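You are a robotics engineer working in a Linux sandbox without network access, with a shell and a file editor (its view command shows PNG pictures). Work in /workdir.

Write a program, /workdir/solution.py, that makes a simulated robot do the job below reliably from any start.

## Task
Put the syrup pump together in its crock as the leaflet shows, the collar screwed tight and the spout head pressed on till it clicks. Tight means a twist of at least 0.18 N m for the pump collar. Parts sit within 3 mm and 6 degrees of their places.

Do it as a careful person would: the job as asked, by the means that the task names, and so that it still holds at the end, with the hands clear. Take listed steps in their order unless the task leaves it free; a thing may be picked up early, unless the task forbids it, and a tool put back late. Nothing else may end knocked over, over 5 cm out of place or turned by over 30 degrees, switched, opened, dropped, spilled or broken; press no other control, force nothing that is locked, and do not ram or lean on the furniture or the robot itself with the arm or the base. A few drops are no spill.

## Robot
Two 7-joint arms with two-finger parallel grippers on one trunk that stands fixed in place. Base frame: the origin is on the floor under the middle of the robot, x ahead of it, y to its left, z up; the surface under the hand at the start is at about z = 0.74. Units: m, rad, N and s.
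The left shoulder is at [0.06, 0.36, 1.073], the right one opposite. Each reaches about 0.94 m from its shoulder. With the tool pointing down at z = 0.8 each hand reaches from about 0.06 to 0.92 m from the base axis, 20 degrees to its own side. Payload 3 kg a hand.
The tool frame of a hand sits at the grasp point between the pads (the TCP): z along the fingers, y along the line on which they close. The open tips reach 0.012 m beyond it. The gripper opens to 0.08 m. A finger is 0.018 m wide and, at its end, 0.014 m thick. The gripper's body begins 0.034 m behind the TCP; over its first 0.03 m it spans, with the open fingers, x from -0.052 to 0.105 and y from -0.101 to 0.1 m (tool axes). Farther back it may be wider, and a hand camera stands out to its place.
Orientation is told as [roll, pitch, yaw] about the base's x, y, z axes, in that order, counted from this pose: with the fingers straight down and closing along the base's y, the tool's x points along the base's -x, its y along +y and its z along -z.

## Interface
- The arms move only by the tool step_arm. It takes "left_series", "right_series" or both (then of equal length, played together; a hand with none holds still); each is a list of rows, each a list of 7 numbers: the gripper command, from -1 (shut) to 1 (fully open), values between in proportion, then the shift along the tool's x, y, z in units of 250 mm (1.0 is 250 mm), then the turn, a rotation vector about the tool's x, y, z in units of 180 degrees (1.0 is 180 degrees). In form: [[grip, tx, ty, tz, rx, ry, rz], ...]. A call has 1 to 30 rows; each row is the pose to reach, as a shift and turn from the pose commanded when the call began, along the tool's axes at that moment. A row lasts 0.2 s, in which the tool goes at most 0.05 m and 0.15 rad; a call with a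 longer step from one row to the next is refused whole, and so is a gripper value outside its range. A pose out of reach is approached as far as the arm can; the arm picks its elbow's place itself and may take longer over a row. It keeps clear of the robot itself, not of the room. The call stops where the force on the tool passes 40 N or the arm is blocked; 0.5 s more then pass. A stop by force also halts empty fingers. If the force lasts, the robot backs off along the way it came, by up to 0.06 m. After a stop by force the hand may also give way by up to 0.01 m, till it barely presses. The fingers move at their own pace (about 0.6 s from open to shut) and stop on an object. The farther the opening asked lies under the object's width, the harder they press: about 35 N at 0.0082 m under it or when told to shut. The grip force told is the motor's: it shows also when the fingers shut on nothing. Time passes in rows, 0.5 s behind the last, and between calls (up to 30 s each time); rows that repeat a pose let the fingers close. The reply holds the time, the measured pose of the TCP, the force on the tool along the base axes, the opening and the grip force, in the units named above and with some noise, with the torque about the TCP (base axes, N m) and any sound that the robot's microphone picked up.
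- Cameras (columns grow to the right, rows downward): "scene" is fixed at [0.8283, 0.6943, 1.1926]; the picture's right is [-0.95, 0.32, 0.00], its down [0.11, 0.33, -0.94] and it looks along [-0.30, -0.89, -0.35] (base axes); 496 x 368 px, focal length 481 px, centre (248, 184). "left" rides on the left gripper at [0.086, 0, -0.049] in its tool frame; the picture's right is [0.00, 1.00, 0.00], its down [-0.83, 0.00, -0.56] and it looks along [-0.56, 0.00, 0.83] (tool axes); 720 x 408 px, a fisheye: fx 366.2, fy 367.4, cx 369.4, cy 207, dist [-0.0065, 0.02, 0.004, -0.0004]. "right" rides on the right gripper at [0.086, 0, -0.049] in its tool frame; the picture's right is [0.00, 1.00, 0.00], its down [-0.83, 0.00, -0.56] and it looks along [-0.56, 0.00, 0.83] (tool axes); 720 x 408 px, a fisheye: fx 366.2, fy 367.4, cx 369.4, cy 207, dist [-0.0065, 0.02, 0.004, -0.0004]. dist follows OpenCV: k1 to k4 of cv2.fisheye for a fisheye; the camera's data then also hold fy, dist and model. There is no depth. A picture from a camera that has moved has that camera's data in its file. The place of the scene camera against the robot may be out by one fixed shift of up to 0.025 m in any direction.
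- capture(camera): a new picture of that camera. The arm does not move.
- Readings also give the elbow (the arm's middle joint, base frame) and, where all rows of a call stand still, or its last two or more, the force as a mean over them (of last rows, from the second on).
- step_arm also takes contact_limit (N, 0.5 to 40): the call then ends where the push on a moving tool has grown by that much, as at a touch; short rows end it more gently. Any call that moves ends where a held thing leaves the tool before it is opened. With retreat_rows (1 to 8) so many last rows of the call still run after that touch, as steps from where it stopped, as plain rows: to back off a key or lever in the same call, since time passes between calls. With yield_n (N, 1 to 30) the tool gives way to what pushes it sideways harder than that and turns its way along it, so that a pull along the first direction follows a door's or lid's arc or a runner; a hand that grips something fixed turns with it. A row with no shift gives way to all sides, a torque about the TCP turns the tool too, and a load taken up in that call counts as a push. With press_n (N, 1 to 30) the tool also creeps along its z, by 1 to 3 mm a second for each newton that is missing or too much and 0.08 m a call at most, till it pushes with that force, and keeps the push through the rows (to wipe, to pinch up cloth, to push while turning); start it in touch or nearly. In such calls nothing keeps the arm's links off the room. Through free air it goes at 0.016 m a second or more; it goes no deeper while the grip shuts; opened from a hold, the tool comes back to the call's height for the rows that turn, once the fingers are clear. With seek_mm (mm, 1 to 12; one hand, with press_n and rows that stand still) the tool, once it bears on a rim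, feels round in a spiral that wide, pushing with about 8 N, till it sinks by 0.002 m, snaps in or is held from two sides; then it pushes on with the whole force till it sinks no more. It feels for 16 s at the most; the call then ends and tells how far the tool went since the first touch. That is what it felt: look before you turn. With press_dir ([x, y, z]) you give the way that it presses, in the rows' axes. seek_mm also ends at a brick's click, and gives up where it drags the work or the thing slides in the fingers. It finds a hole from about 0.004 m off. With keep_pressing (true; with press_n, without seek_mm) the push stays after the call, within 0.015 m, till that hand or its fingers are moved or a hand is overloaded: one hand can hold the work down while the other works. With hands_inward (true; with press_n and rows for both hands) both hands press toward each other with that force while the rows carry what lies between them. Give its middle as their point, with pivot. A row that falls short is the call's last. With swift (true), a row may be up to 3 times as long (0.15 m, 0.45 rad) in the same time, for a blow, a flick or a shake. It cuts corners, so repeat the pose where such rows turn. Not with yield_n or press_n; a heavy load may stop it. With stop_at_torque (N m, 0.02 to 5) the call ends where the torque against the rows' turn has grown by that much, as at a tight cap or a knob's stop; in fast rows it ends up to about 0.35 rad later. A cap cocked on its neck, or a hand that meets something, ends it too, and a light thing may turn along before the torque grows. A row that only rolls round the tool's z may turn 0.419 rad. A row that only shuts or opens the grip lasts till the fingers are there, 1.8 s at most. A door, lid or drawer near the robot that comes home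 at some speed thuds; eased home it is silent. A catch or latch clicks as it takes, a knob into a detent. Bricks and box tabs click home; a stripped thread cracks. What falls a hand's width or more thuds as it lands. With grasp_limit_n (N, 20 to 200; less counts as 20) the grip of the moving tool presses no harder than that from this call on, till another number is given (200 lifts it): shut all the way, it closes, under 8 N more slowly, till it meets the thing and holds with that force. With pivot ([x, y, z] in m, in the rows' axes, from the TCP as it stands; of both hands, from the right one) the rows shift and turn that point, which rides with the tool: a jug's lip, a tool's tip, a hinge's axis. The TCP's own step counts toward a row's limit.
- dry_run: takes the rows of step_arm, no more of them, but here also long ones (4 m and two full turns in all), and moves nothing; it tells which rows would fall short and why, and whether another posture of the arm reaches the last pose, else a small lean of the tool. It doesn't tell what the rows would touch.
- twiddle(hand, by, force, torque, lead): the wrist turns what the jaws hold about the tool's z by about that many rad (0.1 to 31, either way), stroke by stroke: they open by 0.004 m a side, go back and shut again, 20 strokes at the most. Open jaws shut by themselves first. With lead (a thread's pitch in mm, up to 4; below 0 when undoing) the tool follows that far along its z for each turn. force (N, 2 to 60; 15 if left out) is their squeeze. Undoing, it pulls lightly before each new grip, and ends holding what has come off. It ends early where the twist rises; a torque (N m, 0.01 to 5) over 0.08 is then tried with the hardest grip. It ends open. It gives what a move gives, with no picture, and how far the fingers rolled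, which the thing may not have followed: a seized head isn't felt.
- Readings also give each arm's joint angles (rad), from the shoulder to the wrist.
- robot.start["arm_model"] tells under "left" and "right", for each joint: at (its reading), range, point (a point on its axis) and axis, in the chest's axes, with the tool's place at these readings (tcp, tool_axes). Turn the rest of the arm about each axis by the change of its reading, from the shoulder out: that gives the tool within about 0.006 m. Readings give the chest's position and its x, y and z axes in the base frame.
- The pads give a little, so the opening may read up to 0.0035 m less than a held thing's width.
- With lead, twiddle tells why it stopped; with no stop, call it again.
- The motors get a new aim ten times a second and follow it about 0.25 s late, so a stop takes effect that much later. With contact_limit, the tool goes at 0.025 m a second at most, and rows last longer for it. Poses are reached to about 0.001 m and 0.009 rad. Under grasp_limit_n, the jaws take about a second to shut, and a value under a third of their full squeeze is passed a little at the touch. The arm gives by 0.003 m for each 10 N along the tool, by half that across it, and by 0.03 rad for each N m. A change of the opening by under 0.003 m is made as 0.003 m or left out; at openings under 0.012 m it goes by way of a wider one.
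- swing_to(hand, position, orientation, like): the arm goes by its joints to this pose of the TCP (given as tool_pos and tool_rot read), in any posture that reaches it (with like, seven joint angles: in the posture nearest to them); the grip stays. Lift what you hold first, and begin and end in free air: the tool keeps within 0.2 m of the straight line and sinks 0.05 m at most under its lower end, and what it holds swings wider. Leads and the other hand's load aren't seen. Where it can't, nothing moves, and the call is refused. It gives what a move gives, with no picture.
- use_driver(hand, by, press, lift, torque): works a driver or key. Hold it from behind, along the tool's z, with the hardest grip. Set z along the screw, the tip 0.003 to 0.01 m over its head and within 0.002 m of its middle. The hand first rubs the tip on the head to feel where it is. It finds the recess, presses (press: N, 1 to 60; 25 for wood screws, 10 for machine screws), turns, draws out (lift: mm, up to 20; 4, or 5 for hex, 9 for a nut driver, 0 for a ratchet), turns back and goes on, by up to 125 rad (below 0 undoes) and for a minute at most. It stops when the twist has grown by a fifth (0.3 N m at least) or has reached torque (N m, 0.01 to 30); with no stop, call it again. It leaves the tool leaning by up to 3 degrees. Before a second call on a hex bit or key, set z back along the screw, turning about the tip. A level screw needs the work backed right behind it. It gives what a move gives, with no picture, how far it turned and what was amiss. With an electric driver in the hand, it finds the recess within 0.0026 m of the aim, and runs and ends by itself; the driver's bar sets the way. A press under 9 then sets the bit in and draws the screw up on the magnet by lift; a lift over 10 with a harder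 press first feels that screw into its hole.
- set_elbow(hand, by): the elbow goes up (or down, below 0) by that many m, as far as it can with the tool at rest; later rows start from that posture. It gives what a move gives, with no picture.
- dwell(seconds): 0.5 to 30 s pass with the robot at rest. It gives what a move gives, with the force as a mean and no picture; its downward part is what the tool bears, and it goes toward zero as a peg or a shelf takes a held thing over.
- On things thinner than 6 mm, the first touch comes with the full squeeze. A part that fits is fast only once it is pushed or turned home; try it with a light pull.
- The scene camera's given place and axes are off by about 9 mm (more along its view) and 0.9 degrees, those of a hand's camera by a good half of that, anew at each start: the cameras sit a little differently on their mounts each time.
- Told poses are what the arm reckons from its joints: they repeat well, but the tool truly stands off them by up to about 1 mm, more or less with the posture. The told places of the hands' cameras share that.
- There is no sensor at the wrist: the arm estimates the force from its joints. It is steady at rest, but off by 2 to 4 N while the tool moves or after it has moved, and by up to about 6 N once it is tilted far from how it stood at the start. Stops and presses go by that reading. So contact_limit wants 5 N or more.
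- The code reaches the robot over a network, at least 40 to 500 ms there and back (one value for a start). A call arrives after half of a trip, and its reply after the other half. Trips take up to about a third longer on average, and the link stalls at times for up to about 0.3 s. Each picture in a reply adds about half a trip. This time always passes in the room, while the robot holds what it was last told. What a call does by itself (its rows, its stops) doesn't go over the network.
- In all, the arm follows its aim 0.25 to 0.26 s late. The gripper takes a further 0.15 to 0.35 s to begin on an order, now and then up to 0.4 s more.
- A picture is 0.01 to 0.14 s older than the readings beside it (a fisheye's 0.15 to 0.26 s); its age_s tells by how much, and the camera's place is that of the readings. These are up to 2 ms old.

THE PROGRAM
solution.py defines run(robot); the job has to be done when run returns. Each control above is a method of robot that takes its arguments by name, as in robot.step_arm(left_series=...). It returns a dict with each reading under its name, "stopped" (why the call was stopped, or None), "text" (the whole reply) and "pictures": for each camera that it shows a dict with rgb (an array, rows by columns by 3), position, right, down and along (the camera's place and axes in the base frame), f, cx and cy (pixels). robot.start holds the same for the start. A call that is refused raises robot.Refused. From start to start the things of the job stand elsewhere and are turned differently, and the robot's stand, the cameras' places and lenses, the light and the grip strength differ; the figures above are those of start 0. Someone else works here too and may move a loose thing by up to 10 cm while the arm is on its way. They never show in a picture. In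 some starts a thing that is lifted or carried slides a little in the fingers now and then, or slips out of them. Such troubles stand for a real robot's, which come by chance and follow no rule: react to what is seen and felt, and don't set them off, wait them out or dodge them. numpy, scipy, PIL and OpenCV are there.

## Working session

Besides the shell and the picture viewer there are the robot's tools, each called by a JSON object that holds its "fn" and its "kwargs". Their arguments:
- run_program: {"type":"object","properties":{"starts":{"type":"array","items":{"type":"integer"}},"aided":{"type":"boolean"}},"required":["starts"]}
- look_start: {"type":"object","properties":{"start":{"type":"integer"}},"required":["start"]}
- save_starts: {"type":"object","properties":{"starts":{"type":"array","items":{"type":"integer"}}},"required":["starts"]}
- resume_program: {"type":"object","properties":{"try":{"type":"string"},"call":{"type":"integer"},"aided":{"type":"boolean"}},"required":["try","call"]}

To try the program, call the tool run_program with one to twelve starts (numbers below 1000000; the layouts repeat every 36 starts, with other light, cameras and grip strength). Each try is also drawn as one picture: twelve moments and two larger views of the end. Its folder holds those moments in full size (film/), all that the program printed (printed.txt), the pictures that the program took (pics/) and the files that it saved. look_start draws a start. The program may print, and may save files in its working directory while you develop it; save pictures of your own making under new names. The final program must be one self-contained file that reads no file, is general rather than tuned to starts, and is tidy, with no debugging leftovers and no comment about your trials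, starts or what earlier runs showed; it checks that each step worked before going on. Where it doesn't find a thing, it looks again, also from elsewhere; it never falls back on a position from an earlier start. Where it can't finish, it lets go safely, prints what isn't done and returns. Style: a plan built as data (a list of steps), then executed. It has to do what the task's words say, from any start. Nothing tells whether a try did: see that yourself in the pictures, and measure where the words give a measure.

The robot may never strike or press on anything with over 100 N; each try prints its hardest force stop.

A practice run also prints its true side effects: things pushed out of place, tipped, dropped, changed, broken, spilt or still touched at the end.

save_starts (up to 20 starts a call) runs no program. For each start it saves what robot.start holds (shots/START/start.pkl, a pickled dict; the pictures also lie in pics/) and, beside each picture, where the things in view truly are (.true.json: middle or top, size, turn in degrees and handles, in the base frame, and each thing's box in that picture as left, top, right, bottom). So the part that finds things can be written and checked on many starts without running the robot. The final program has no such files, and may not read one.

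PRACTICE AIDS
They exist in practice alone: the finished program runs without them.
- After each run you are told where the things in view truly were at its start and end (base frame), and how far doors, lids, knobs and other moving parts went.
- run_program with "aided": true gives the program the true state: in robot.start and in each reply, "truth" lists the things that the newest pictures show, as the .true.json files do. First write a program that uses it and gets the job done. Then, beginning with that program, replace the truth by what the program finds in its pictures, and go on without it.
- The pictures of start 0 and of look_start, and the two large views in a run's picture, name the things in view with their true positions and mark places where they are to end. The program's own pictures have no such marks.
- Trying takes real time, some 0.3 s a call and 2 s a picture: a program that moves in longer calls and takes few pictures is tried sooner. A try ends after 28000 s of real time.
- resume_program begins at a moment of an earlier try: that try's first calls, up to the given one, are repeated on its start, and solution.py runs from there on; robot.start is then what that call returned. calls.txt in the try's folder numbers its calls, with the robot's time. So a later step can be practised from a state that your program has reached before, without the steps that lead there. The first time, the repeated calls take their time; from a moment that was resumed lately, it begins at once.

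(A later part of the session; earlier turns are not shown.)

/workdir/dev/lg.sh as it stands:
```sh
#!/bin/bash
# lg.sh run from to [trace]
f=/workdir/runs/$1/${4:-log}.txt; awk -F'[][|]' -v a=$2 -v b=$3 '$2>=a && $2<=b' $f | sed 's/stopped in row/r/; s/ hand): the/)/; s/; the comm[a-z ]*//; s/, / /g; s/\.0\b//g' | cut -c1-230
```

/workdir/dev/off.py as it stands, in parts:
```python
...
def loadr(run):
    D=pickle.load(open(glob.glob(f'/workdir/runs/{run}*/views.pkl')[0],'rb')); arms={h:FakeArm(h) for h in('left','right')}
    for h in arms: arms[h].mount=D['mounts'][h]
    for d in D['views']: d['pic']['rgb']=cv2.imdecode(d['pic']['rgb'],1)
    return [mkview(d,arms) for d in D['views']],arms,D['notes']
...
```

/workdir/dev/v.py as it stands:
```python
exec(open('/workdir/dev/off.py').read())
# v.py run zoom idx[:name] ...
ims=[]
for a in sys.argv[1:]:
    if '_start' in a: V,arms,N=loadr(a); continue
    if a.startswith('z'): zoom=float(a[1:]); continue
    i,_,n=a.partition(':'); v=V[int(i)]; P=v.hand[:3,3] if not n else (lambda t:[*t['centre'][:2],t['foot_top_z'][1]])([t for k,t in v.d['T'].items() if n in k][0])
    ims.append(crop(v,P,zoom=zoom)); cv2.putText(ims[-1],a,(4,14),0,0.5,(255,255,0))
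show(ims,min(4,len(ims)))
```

View /workdir/pics/a.png

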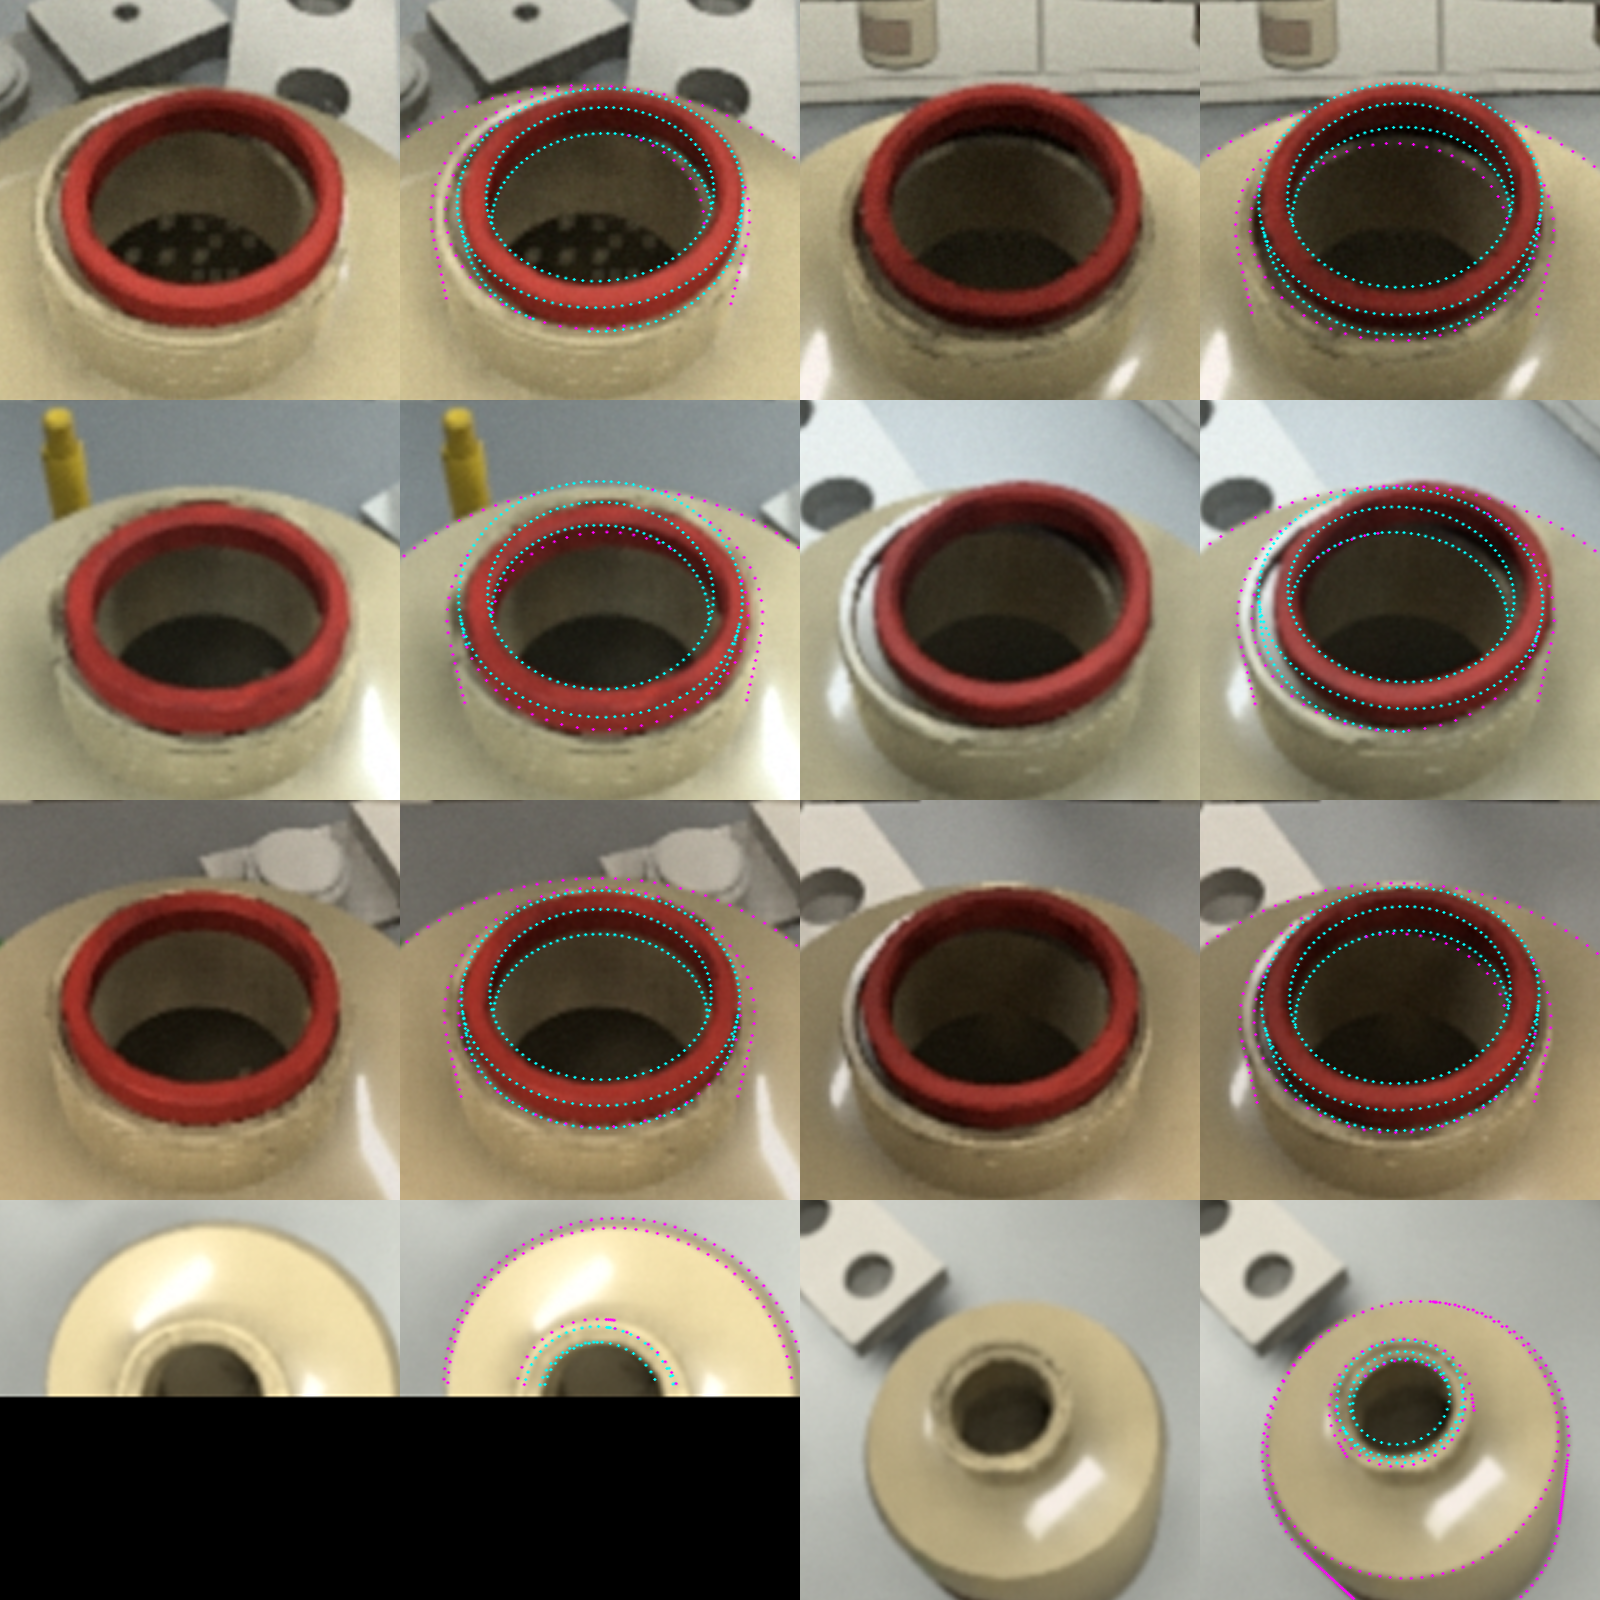

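```bash
cd /workdir; sed -i "s#runs/{run}\*/views.pkl#runs/{run}/views.pkl#" dev/off.py; dev/lg.sh 041_start22 110 175; dev/lg.sh 041_start22 124 148 trace
```

```text
[114|152|v25] calibrated left 0.7564 [0.6007 -0.1057 0.74]
[114|152|v25] crock 0.8135 [-0 0.1 0] || T [0.601 -0.106 0.809] tilt 0 yaw -135 z [0.74 0.878] err [-0.3 0.4 -0] dyaw -135
[114|152|v25] found neck seal 0.8971 [0.6306 0.0551 0.756] || T [0.631 0.054 0.759] tilt 0 yaw -139 z [0.756 0.762] err [-0.4 1.1 0]
[114|152|v25] found barrel 0.767 [0.6482 0.2036 0.74] || T [0.649 0.203 0.796] tilt 0 yaw -120 z [0.74 0.852] err [-0.8 0.6 0]
[114|152|v25] found ball 0.9368 [0.8524 -0.0063 0.74] || T [0.853 -0.007 0.748] tilt 0 yaw 173 z [0.74 0.756] err [-0.6 0.7 0]
[114|152|v25] found spring 0.753 [0.7569 0.2006 0.74] || T [0.758 0.2 0.765] tilt 0 yaw -117 z [0.74 0.79] err [-1.1 0.6 0]
[114|152|v25] found plunger 0.8107 [0.4533 -0.0753 0.74] || T [0.454 -0.076 0.779] tilt 0 yaw -50 z [0.74 0.819] err [-0.7 0.7 0.5]
[114|152|v25] found collar 0.892 [0.5535 -0.291 0.74] || T [0.554 -0.291 0.752] tilt 0 yaw -79 z [0.74 0.764] err [-0.5 -0 0]
[114|152|v25] found portion ring 0.8442 [0.514 -0.0193 0.74] || T [0.515 -0.02 0.747] tilt 0 yaw 175 z [0.74 0.755] err [-1 0.7 0.5]
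[114|152|v25] found spout head 0.7414 [0.4199 -0.1207 0.74] || T [0.442 -0.139 0.755] tilt 0 yaw 50 z [0.74 0.771] err [-0.5 0.4 0.5] dyaw 0.3
[114|152|v25] stand 32 0.448
[114|152|v25] stand 28 0.284
[114|152|v25] STEP neck seal False
[114|152|v25] grasp neck seal lay aside left 0.6393 0 0
[120|171|v26] confirm neck seal 0.9492 [0.6298 0.0541 0.756] || T [0.631 0.054 0.759] tilt 0 yaw -139 z [0.756 0.762] err [-1.2 0.1 0]
[123|180|v27] confirm neck seal 0.83 [0.6303 0.0546 0.756] || T [0.631 0.054 0.759] tilt 0 yaw -139 z [0.756 0.762] err [-0.7 0.6 0]
[131|195|v27] shut neck seal 0.0397 16.6
[133|203|v27] holds neck seal 0.0179
[134|204|v27] carry 0.8137 0.8137 11
[137|212|v27]   stop step_arm r 14 (left) held thing left the toolNone [0.5253 0.0592 0.7677] [-1.4 0.3 1.9] 0.0123
[141|224|v27] MOVED neck seal [0.524 0.059 0.743] [0.524 0.06 0.758] 0
[157|255|v30] examined neck seal 0.1844 [0.5994 -0.0253 0.754] 34.69 || T [0.527 0.06 0.878] tilt 0 yaw -142 z [0.875 0.881]
[157|255|v30] TROUBLE the neck seal is not to be seen || T [0.527 0.06 0.878] tilt 0 yaw -142 z [0.875 0.881]
[161|264|v30] STEP neck seal True
[169|279|v32] first look 0.7971 [0.6008 -0.1054 0.74]
[124|182.2] step_arm 1  l [0.6308 0.0544 0.804] [0 0 -2.351] [0.3 0 0.9] 0.0579 0.1 Mz 0.07   T [0.631 0.054 0.759] 0 -139
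[125|183.4] step_arm 1  l [0.6307 0.0542 0.8042] [0 0.002 -2.361] [0.4 -0.2 1.3] 0.0579 0.1 Mz 0.09   T [0.631 0.054 0.759] 0 -139
[126|184.6] step_arm 1  l [0.6299 0.0553 0.8043] [0 -0.005 -2.353] [0.4 0 1.1] 0.0579 0.1 Mz 0.07   T [0.631 0.054 0.759] 0 -139
[127|189.3] step_arm 18 contact_limit=6 l [0.6305 0.0546 0.7702] [0.002 0.003 -2.355] [0 -1.2 1.4] 0.0579 0 Mz 0.04   T [0.631 0.054 0.759] 0 -139
[128|190.5] step_arm 1  l [0.6302 0.0546 0.7685] [0 0.003 -2.355] [-0.4 -0.8 1.8] 0.0579 0.1 Mz 0.02   T [0.631 0.054 0.759] 0 -139
[129|191.7] step_arm 1  l [0.6303 0.0542 0.7702] [0 -0.005 -2.363] [-0.5 -0.4 0] 0.0579 0 Mz -0.05   T [0.631 0.054 0.759] 0 -139
[130|192.8] step_arm 1  l [0.6304 0.0543 0.7687] [0 -0.005 -2.354] [-0.1 -0.2 0.5] 0.0579 0.1 Mz 0.05   T [0.631 0.054 0.759] 0 -139
[131|195.4] step_arm 4 grasp_limit_n=20 l [0.6296 0.0547 0.7687] [0 0.004 -2.354] [-0.3 0.6 0.3] 0.0397 16.6 Mz 0.04   T [0.631 0.055 0.759] 0 -139
[132|201] step_arm 23  l [0.6312 0.0545 0.7754] [-0.007 -0.005 -2.354] [-0.6 1.1 0.1] 0.0179 16.9 Mz -0.09   T [0.631 0.054 0.766] 0 -138
[133|202.6] step_arm 3  l [0.6312 0.0545 0.7753] [-0.009 -0.005 -2.354] [-0.6 1.1 0.1] 0.0179 16.9 Mz -0.1   T [0.631 0.054 0.766] 0 -138
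[134|204.3] step_arm 4  l [0.6312 0.0547 0.7909] [-0.009 -0.005 -2.354] [-0.7 0.1 -0.5] 0.0179 16.7 Mz -0.14   T [0.631 0.054 0.782] 0 -138
[135|207.8] step_arm 12  l [0.5254 0.059 0.8126] [0.002 -0.002 -1.051] [-0.2 -0.2 0.9] 0.0179 16.6 Mz 0.09   T [0.526 0.059 0.804] 0 -63
[136|209] step_arm 1  l [0.5249 0.0586 0.7942] [0.002 -0.002 -1.042] [-0.1 -0.3 0.9] 0.0179 17.2 Mz 0.08   T [0.525 0.058 0.785] 0 -63
[137|212.5] step_arm 21 contact_limit=6 l [0.5253 0.0592 0.7677] [0 0.01 -1.042] [-1.4 0.3 1.9] 0.0123 0 Mz 0.15 r 14 (left) held thing left the tool;  T [0.526 0.059 0.743] 0 -65
[138|215.1] step_arm 8 contact_limit=6 l [0.5251 0.0583 0.754] [0 0.003 -1.042] [-0.5 1.3 0.7] 0 2.7 Mz 0.19   T [0.525 0.059 0.743] 0 -65
[139|216.5] step_arm 1  l [0.5255 0.0584 0.7549] [0 0.002 -1.042] [0.1 1.3 0.1] 0 1.7 Mz 0.18   T [0.525 0.059 0.743] 0 -65
[140|222.8] step_arm 3  l [0.5254 0.0582 0.7549] [0 0.002 -1.042] [0.1 1.2 0] 0.0034 0.1 Mz 0.18   T [0.524 0.059 0.743] 0 -66
[141|224.4] step_arm 3  l [0.5251 0.0587 0.7694] [0 0.003 -1.042] [-0.2 -0.1 0.6] 0.0035 0 Mz 0.03   T [0.524 0.06 0.758] 0 -66
[142|226.1] step_arm 4  l [0.5254 0.0587 0.8152] [0.002 0.003 -1.041] [-0.2 1.2 0.6] 0.0035 0 Mz -0.02   T [0.525 0.059 0.804] 0 -66
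[143|228.9] step_arm 9  l [0.5264 0.0582 1.0998] [0.003 0.007 -1.042] [-0.3 0.7 -0.2] 0.0035 0 Mz -0.09   T [0.525 0.059 1.088] 0 -66
[144|231.8] swing_to 0  l [0.5258 0.059 1.0998] [0.002 0 0.232] [-0.5 -0.5 -0.1] 0.0037 0 Mz 0.01   T [0.525 0.058 1.088] 0 7
[145|233.9] step_arm 6  l [0.5254 0.0593 0.89] [0 0 0.224] [0.5 0.2 1] 0.0037 0.1 Mz 0.12   T [0.524 0.058 0.878] 0 6
[148|238.4] step_arm 6  l [0.5253 0.0605 1.1002] [0 0.002 0.225] [-0.8 0.1 -0.3] 0.0038 0 Mz -0.04   T [0.524 0.06 1.088] 0 6
```

```bash
cd /workdir; python3 dev/v.py 041_start22 z2.5 28:seal 29:seal 36:seal 37:seal; dev/lg.sh 041_start22 175 420 | cut -c1-200 | grep -v -E "found|crock|stand|first" | head -40
```

```text
[228|372|v46] on seat neck seal 0 [0.1 -0.3 0.8] [-0.8 -0.3 0] || T [0.38 0.5 1.108] tilt 0 yaw -1 z [1.105 1.111] err [220.6 -605.7 -229.2]
[279|523|v58] candidate neck seal 0.2126 [0.6575 0.3296 0.7591] 60 || T [0.38 0.5 1.108] tilt 0 yaw 0 z [1.105 1.111]
[279|523|v58] candidate neck seal 0.1425 [0.9884 0.3339 0.754] 35 || T [0.38 0.5 1.108] tilt 0 yaw 0 z [1.105 1.111]
[279|523|v58] candidate neck seal 0.1206 [0.362 0.0297 0.7591] 60 || T [0.38 0.5 1.108] tilt 0 yaw 0 z [1.105 1.111]
[294|561|v61] examined neck seal 0.1403 [0.7309 0.4145 0.7586] 59.89 || T [0.658 0.329 0.879] tilt 0 yaw -106 z [0.876 0.882]
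[309|595|v64] examined neck seal 0.1851 [0.9258 0.4222 0.7602] 58.4 || T [0.848 0.337 0.878] tilt 0 yaw -105 z [0.875 0.881]
[324|630|v67] examined neck seal 0.1825 [0.2731 -0.0441 0.7549] 37.73 || T [0.362 0.03 0.879] tilt 0 yaw -151 z [0.875 0.882]
[324|630|v67] TROUBLE the neck seal is not to be seen || T [0.362 0.03 0.879] tilt 0 yaw -151 z [0.875 0.882]
[328|640|v67] STEP neck seal True
[395|753|v83] on seat neck seal 0 [-0.35 -0.6033 0.9775] [-0.3 0.2 -0] || T [0.38 0.5 1.108] tilt 0 yaw 0 z [1.105 1.111] err [220.4 -606.1 -229]
[395|753|v83] candidate neck seal 0.1301 [0.6508 0.0717 0.7591] 60 || T [0.38 0.5 1.108] tilt 0 yaw 0 z [1.105 1.111]
[411|798|v86] examined neck seal 0.2021 [0.5674 -0.0098 0.7543] 35.66 || T [0.651 0.07 0.879] tilt 0 yaw -129 z [0.875 0.882]
```

View /workdir/pics/a.png

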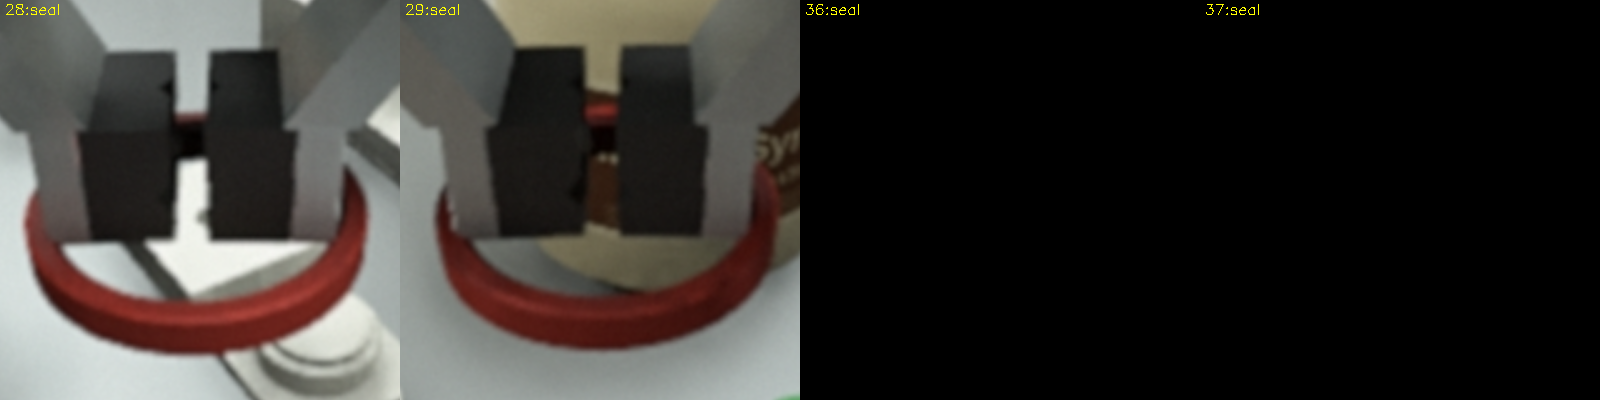

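```bash
cd /workdir; dev/lg.sh 041_start8 266 282 trace; grep -h "left the tool" runs/04*/log.txt | cut -c1-200; grep -c "" runs/041_*/trace.txt; for s in 5 7 12 13 14; do echo == $s; grep -E "STEP|TROUBLE|on seat neck" runs/041_start$s/log.txt | tail -4 | cut -c1-170; tail -2 runs/041_start$s/trace.txt | cut -c1-200; done; ls -la --time-style=full-iso runs/041_*/trace.txt
```

```text
[266|458.9] step_arm 30 contact_limit=6 l [0.6354 -0.001 0.9789] [-0.005 0.606 -1.311] [-1.6 0.8 -0.2] 0.0441 38.4 Mz -0.11 r 3 (left) force on the tool changed   T [0.635 0 0.917] 0 8
[267|462.4] step_arm 3  l [0.635 -0.0008 0.979] [-0.002 0.604 -1.307] [0.6 1.5 -0.5] 0.0441 38.4 Mz -0.13   T [0.635 0 0.917] 0 8
[268|464.7] step_arm 1  l [0.6361 -0.003 0.9831] [-0.005 0.606 -1.318] [-1.9 1.3 -2.4] 0.0441 38.7 Mz -0.08   T [0.636 -0.002 0.921] 0 7
[269|467.9] step_arm 1  l [0.6364 -0.0016 0.9823] [-0.005 0.606 -1.318] [-2.3 -0.9 -2] 0.0441 38.8 Mz -0.11   T [0.636 -0.001 0.921] 0 7
[270|473.9] step_arm 1  l [0.6372 -0.0027 0.9829] [-0.005 0.606 -1.309] [-1.9 0.5 -1.8] 0.0441 38.9 Mz -0.21   T [0.637 -0.002 0.921] 0 8
[271|479] step_arm 30 contact_limit=6 l [0.6373 -0.0025 0.9787] [-0.004 0.606 -1.309] [-2.9 0.7 2.1] 0.0441 39 Mz -0.05 r 4 (left) force on the tool changed   T [0.637 -0.002 0.917] 0 8
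[272|491] step_arm 30 contact_limit=6 l [0.6374 -0.0028 0.9778] [-0.009 0.595 -1.311] [-2.7 -0.6 1.2] 0.0441 38 Mz -0.22 r 4 (left) force on the tool changed   T [0.637 -0.002 0.916] 1 8
[273|497.4] step_arm 3  l [0.6373 -0.0027 0.9777] [-0.007 0.597 -1.311] [-2.6 -0.4 1] 0.0441 38.5 Mz -0.23   T [0.637 -0.002 0.916] 1 8
[274|529.3] step_arm 5  l [0.6353 -0.0009 1.0177] [-0.005 0.606 -1.318] [-1.3 -0.4 -1.1] 0.0441 38.5 Mz -0.28   T [0.635 0 0.956] 1 7
[277|562.6] step_arm 2  l [0.6361 -0.0016 0.9999] [-0.004 0.606 -1.318] [-2 1 0.1] 0.0441 38.7 Mz -0.09   T [0.636 -0.001 0.938] 1 7
[278|564] step_arm 1  l [0.6363 -0.0013 1.0012] [-0.004 0.606 -1.309] [-3.3 1.1 -2.4] 0.0441 38.4 Mz -0.26   T [0.636 0 0.94] 1 8
[279|565.1] step_arm 1  l [0.6354 -0.0011 1.0012] [-0.002 0.593 -1.307] [-1.9 0.2 -1.2] 0.0441 38.3 Mz -0.19   T [0.635 -0.001 0.94] 0 8
[280|569.1] step_arm 30 contact_limit=6 l [0.6363 -0.0014 0.9786] [-0.004 0.597 -1.318] [-0.8 -0.2 0.5] 0.0441 38.1 Mz -0.01 r 14 (left) force on the tool changed  T [0.636 0 0.917] 1 7
[281|570.7] step_arm 30 contact_limit=6 l [0.6366 -0.0014 0.9784] [-0.005 0.595 -1.318] [-2.3 0.3 1.8] 0.0441 38.6 Mz -0.08 r 3 (left) force on the tool changed   T [0.636 0 0.917] 1 7
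[282|572.2] step_arm 3  l [0.6354 -0.0013 0.9784] [-0.003 0.597 -1.318] [-1.7 1.8 1.8] 0.0441 38.8 Mz -0.15   T [0.635 0 0.917] 1 7
[135|210|v27]   stop step_arm stopped in row 16 (right hand): the held thing left the tool; the commanded pose is now the measured one None [0.6043, 0.1173, 0.7736] [0.4, 1.5, 0.8] 0.0271
[133|189|v27]   stop step_arm stopped in row 4 (left hand): the held thing left the tool; the commanded pose is now the measured one None [0.4261, -0.0603, 0.7933] [1.8, 0.0, -1.7] 0.0043
[133|189|v27] TROUBLE the left arm stopped: stopped in row 4 (left hand): the held thing left the tool; the commanded pose is now the measured one || T [0.431, -0.09, 0.745] tilt 172 yaw -7.0 z [0.739
[134|196|v27]   stop step_arm stopped in row 18 (left hand): the held thing left the tool; the commanded pose is now the measured one None [0.6805, 0.0514, 0.7747] [0.6, -0.2, -0.9] 0.0221
[135|183|v27]   stop step_arm stopped in row 14 (left hand): the held thing left the tool; the commanded pose is now the measured one None [0.603, 0.0495, 0.7737] [0.3, -0.9, 0.3] 0.0179
[137|212|v27]   stop step_arm stopped in row 14 (left hand): the held thing left the tool; the commanded pose is now the measured one None [0.5253, 0.0592, 0.7677] [-1.4, 0.3, 1.9] 0.0123
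[137|209|v27]   stop step_arm stopped in row 4 (right hand): the held thing left the tool; the commanded pose is now the measured one thud [0.5176, -0.1602, 0.8033] [0.5, 0.5, -0.1] 0.0027
[137|209|v27] TROUBLE the right arm stopped: stopped in row 4 (right hand): the held thing left the tool; the commanded pose is now the measured one || T [0.521, -0.178, 0.76] tilt 85 yaw -91.0 z [0.7
[703|1252|v119]   stop step_arm stopped in row 19 (right hand): the held thing left the tool; the commanded pose is now the measured one thud [0.6016, -0.0343, 1.0389] [-0.7, 0.5, -0.8] 0.0222
[722|1342|v121]   stop step_arm stopped in row 4 (left hand): the held thing left the tool; the commanded pose is now the measured one None [0.639, 0.0005, 1.0064] [-3.1, 0.1, -0.4] 0
[722|1342|v121] TROUBLE the left arm stopped: stopped in row 4 (left hand): the held thing left the tool; the commanded pose is now the measured one || T [0.935, 0.2, 0.796] tilt 0 yaw -106.0 z [0.74,
runs/041_start10/trace.txt:438
runs/041_start11/trace.txt:582
runs/041_start12/trace.txt:61
runs/041_start13/trace.txt:171
runs/041_start14/trace.txt:53
runs/041_start15/trace.txt:557
runs/041_start2/trace.txt:438
runs/041_start22/trace.txt:505
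runs/041_start5/trace.txt:61
runs/041_start6/trace.txt:485
runs/041_start7/trace.txt:63
runs/041_start8/trace.txt:553
== 5
[110|143.4] swing_to 0  l [0.6007, -0.0344, 1.1] [0.002, -0.002, -3.031] [0.1, 0.4, -0.1] 0.08 0.0 Mz -0.03   T [0.593, 0.14, 0.759] 0 -158.0
[111|145.2] step_arm 5  l [0.6006, -0.0342, 0.9293] [0.002, -0.002, -3.03] [0.6, 2.3, 2.1] 0.08 0.1 Mz -0.12   T [0.593, 0.14, 0.759] 0 -158.0
== 7
[112|144.4] swing_to 0  l [0.599, 0.0494, 1.1002] [0.0, -0.002, -2.924] [-0.7, -0.4, -0.4] 0.0802 0.0 Mz 0.31   T [0.525, 0.156, 0.759] 0 -70.0
[113|146.2] step_arm 5  l [0.6007, 0.05, 0.9295] [0.0, -0.002, -2.922] [-0.5, 0.3, 0.3] 0.0802 0.0 Mz 0.19   T [0.525, 0.156, 0.759] 0 -70.0
== 12
[110|131.2] swing_to 0  l [0.637, 0.0001, 1.0999] [0.0, 0.002, -2.96] [0.3, -1.1, -0.2] 0.0801 0.0 Mz -0.11   T [0.728, 0.192, 0.759] 0 -137.0
[111|132.8] step_arm 5  l [0.6362, -0.0002, 0.9303] [0.0, 0.002, -2.96] [-1.2, -0.9, 0.3] 0.0801 0.1 Mz -0.04   T [0.728, 0.192, 0.759] 0 -137.0
== 13
[207|334|v37] on seat neck seal 0 [-0.4453, -0.6792, 0.9944] [-1.4, -0.3, -0.0] || T [0.38, 0.477, 1.109] tilt 2 yaw 150.0 z [1.105, 1.113] err [256.1, -548.6, -230.0]
[207|334|v37] TROUBLE the neck seal is not in its place || T [0.38, 0.477, 1.109] tilt 2 yaw 150.0 z [1.105, 1.113]
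[211|340|v37] STEP neck seal True
[279|458|v53] on seat neck seal 0 [-0.2, -0.5, 0.9] [-1.2, -0.1, 0.0] || T [0.423, 0.776, 0.003] tilt 0 yaw -53.0 z [0.0, 0.006] err [213.3, -847.3, 875.9]
[276|450.6] swing_to 0  r [0.6373, -0.07, 1.1] [0.003, 0.002, 0.161] [-0.2, 0.0, 0.1] 0.0799 0.1 Mz 0.25   T [0.423, 0.776, 0.003] 0 -53.0
[277|454.6] step_arm 5  r [0.6369, -0.071, 0.9361] [0.0, -0.003, 0.171] [-1.3, -1.0, 0.7] 0.0799 0.1 Mz 0.05   T [0.423, 0.776, 0.003] 0 -53.0
== 14
[96|139.8] step_arm 1  l [0.6556, -0.0949, 1.1] [0.0, -0.004, -1.152] [0.8, -0.7, 0.2] 0.0801 0.0 Mz 0.03   T [0.734, 0.066, 0.759] 0 -137.0
[97|143.4] swing_to 0  l [0.656, -0.0954, 1.1003] [-0.001, -0.005, 0.747] [1.6, -1.0, 0.6] 0.0801 0.1 Mz -0.07   T [0.734, 0.066, 0.759] 0 -137.0
-rw-r--r-- 1 agent agent 63517 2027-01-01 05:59:52.471527794 +0000 runs/041_start10/trace.txt
-rw-r--r-- 1 agent agent 87418 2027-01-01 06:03:10.127535018 +0000 runs/041_start11/trace.txt
-rw-r--r-- 1 agent agent  8717 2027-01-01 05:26:54.691455507 +0000 runs/041_start12/trace.txt
-rw-r--r-- 1 agent agent 24740 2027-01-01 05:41:44.303488022 +0000 runs/041_start13/trace.txt
-rw-r--r-- 1 agent agent  7571 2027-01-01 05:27:12.091456143 +0000 runs/041_start14/trace.txt
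-rw-r--r-- 1 agent agent 83401 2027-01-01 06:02:26.627533428 +0000 runs/041_start15/trace.txt
-rw-r--r-- 1 agent agent 64962 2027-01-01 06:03:55.067536660 +0000 runs/041_start2/trace.txt
-rw-r--r-- 1 agent agent 72163 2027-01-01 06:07:47.439545153 +0000 runs/041_start22/trace.txt
-rw-r--r-- 1 agent agent  8546 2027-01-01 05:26:43.735455107 +0000 runs/041_start5/trace.txt
-rw-r--r-- 1 agent agent 72820 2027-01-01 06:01:14.923530807 +0000 runs/041_start6/trace.txt
-rw-r--r-- 1 agent agent  8894 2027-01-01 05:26:41.543455027 +0000 runs/041_start7/trace.txt
-rw-r--r-- 1 agent agent 83038 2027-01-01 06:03:14.927535193 +0000 runs/041_start8/trace.txt
```

```bash
cd /workdir; dev/lg.sh 041_start13 172 200 trace; dmesg 2>/dev/null | tail -5; cat /sys/fs/cgroup/memory.events /sys/fs/cgroup/memory.peak /sys/fs/cgroup/memory.max 2>/dev/null; free -m
```

```text
[172|275.6] step_arm 1  l [0.5006 0.0534 0.7534] [0.014 0.056 2.623] [1.5 -0.4 0.6] 0.0178 0 Mz 0.07   T [0.511 0.066 0.743] 0 -60
[173|276.6] step_arm 1  l [0.5006 0.0532 0.7539] [0.014 0.058 2.621] [1.3 -0.5 0.6] 0.0178 0 Mz -0.03   T [0.511 0.066 0.743] 0 -60
[174|277.6] step_arm 1  l [0.5006 0.0529 0.7538] [0.014 0.058 2.613] [1 -0.5 0.9] 0.0178 0.1 Mz -0.01   T [0.511 0.066 0.743] 0 -60
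[175|279.7] step_arm 4 grasp_limit_n=40 l [0.5002 0.0525 0.7542] [0.014 0.057 2.614] [0.8 -0.5 1.1] 0.0046 38.1 Mz -0.01   T [0.51 0.067 0.743] 0 -57
[178|285.9] step_arm 18  l [0.5003 0.0524 0.7595] [0.014 0.057 2.622] [1.2 -0.6 0.4] 0.0046 38.1 Mz -0.04   T [0.51 0.067 0.748] 0 -56
[179|287.4] step_arm 3  l [0.5003 0.0524 0.7594] [0.014 0.057 2.622] [1.2 -0.6 0.4] 0.0046 38.2 Mz -0.04   T [0.51 0.067 0.748] 0 -56
[180|289] step_arm 4  l [0.5 0.0534 0.7741] [0.014 0.057 2.622] [1.4 0.8 -0.7] 0.0046 38.2 Mz -0.11   T [0.509 0.068 0.763] 0 -57
[181|294.5] step_arm 23  l [0.6536 -0.0698 0.9182] [-0.002 -0.01 -1.592] [-0.5 -0.2 -0.3] 0.0043 38 Mz -0.08   T [0.636 -0.07 0.907] 4 57
[182|296] step_arm 3  l [0.6537 -0.0696 0.9182] [-0.002 -0.009 -1.59] [-0.7 -0.2 -0.3] 0.0043 38.2 Mz -0.03   T [0.636 -0.069 0.907] 4 58
[185|299.1] step_arm 1  l [0.6545 -0.0706 0.9132] [-0.002 0 -1.581] [-0.7 -0.3 -0.1] 0.0043 38.3 Mz -0.03   T [0.637 -0.071 0.902] 3 58
[188|302.2] step_arm 2  l [0.6539 -0.0699 0.8962] [-0.002 -0.002 -1.581] [0.1 -0.1 0.2] 0.0043 38.1 Mz -0.07   T [0.637 -0.07 0.885] 3 58
[189|303.3] step_arm 1  l [0.6538 -0.07 0.8963] [-0.002 0 -1.581] [0.2 -0.1 0] 0.0043 38.3 Mz -0.08   T [0.637 -0.07 0.885] 3 58
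[190|304.3] step_arm 1  l [0.6547 -0.0696 0.8963] [-0.003 0 -1.59] [-0.2 -0.6 -0.9] 0.0043 38.1 Mz -0.07   T [0.637 -0.069 0.885] 3 58
[191|306.2] step_arm 5 contact_limit=6 l [0.6542 -0.07 0.8916] [-0.002 0 -1.581] [-0.5 -0.7 -0.5] 0.0043 37.6 Mz -0.04 r 5 (left) force on the tool changed   T [0.637 -0.07 0.881] 3 59
[192|307.7] step_arm 3  l [0.6541 -0.0699 0.8918] [-0.002 -0.002 -1.581] [-0.6 -3.1 -0.5] 0.0043 37.4 Mz 0.02   T [0.637 -0.07 0.881] 3 59
[193|308.7] step_arm 1  l [0.6542 -0.0691 0.8928] [-0.002 -0.002 -1.58] [-0.8 -0.9 -0.6] 0.0043 37.7 Mz 0.01   T [0.637 -0.069 0.882] 3 59
[194|310.6] step_arm 3  l [0.6547 -0.0693 0.8932] [-0.002 0 -1.581] [-0.5 -1 -0.6] 0.0162 0.1 Mz 0.1   T [0.632 -0.069 0.882] 3 60
[195|312] step_arm 3  l [0.6544 -0.0691 0.9087] [-0.002 0 -1.581] [0.6 -0.8 -1] 0.0162 0 Mz -0.19   T [0.631 -0.069 0.898] 3 60
[196|313.7] step_arm 4  l [0.6542 -0.0693 0.953] [-0.002 0 -1.581] [1.2 0.1 -0.1] 0.0162 0 Mz -0.03   T [0.631 -0.069 0.942] 3 60
[197|315.6] step_arm 5  l [0.6534 -0.0689 1.0997] [0.004 0.002 -1.582] [1.9 -0.6 -0.8] 0.0162 0.1 Mz -0.13   T [0.63 -0.069 1.089] 2 60
[198|319.1] swing_to 0  l [0.3792 0.5007 1.1199] [0.002 0 -0.002] [1.9 -1 -0.1] 0.0162 0.1 Mz -0.17   T [0.38 0.478 1.109] 3 150
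[199|321.6] swing_to 0  r [0.6367 -0.0712 1.1002] [0 0.002 1.77] [1.4 -1 0] 0.0799 0 Mz 0.15   T [0.38 0.477 1.109] 3 150
[200|323.6] step_arm 5  r [0.6356 -0.0699 0.935] [-0.002 0 1.767] [0.6 0.1 0.6] 0.0799 0.1 Mz 0.17   T [0.38 0.477 1.109] 3 150
               total        used        free      shared  buff/cache   available
Mem:            3984         349        3334          13         527        3634
Swap:              0           0           0
```

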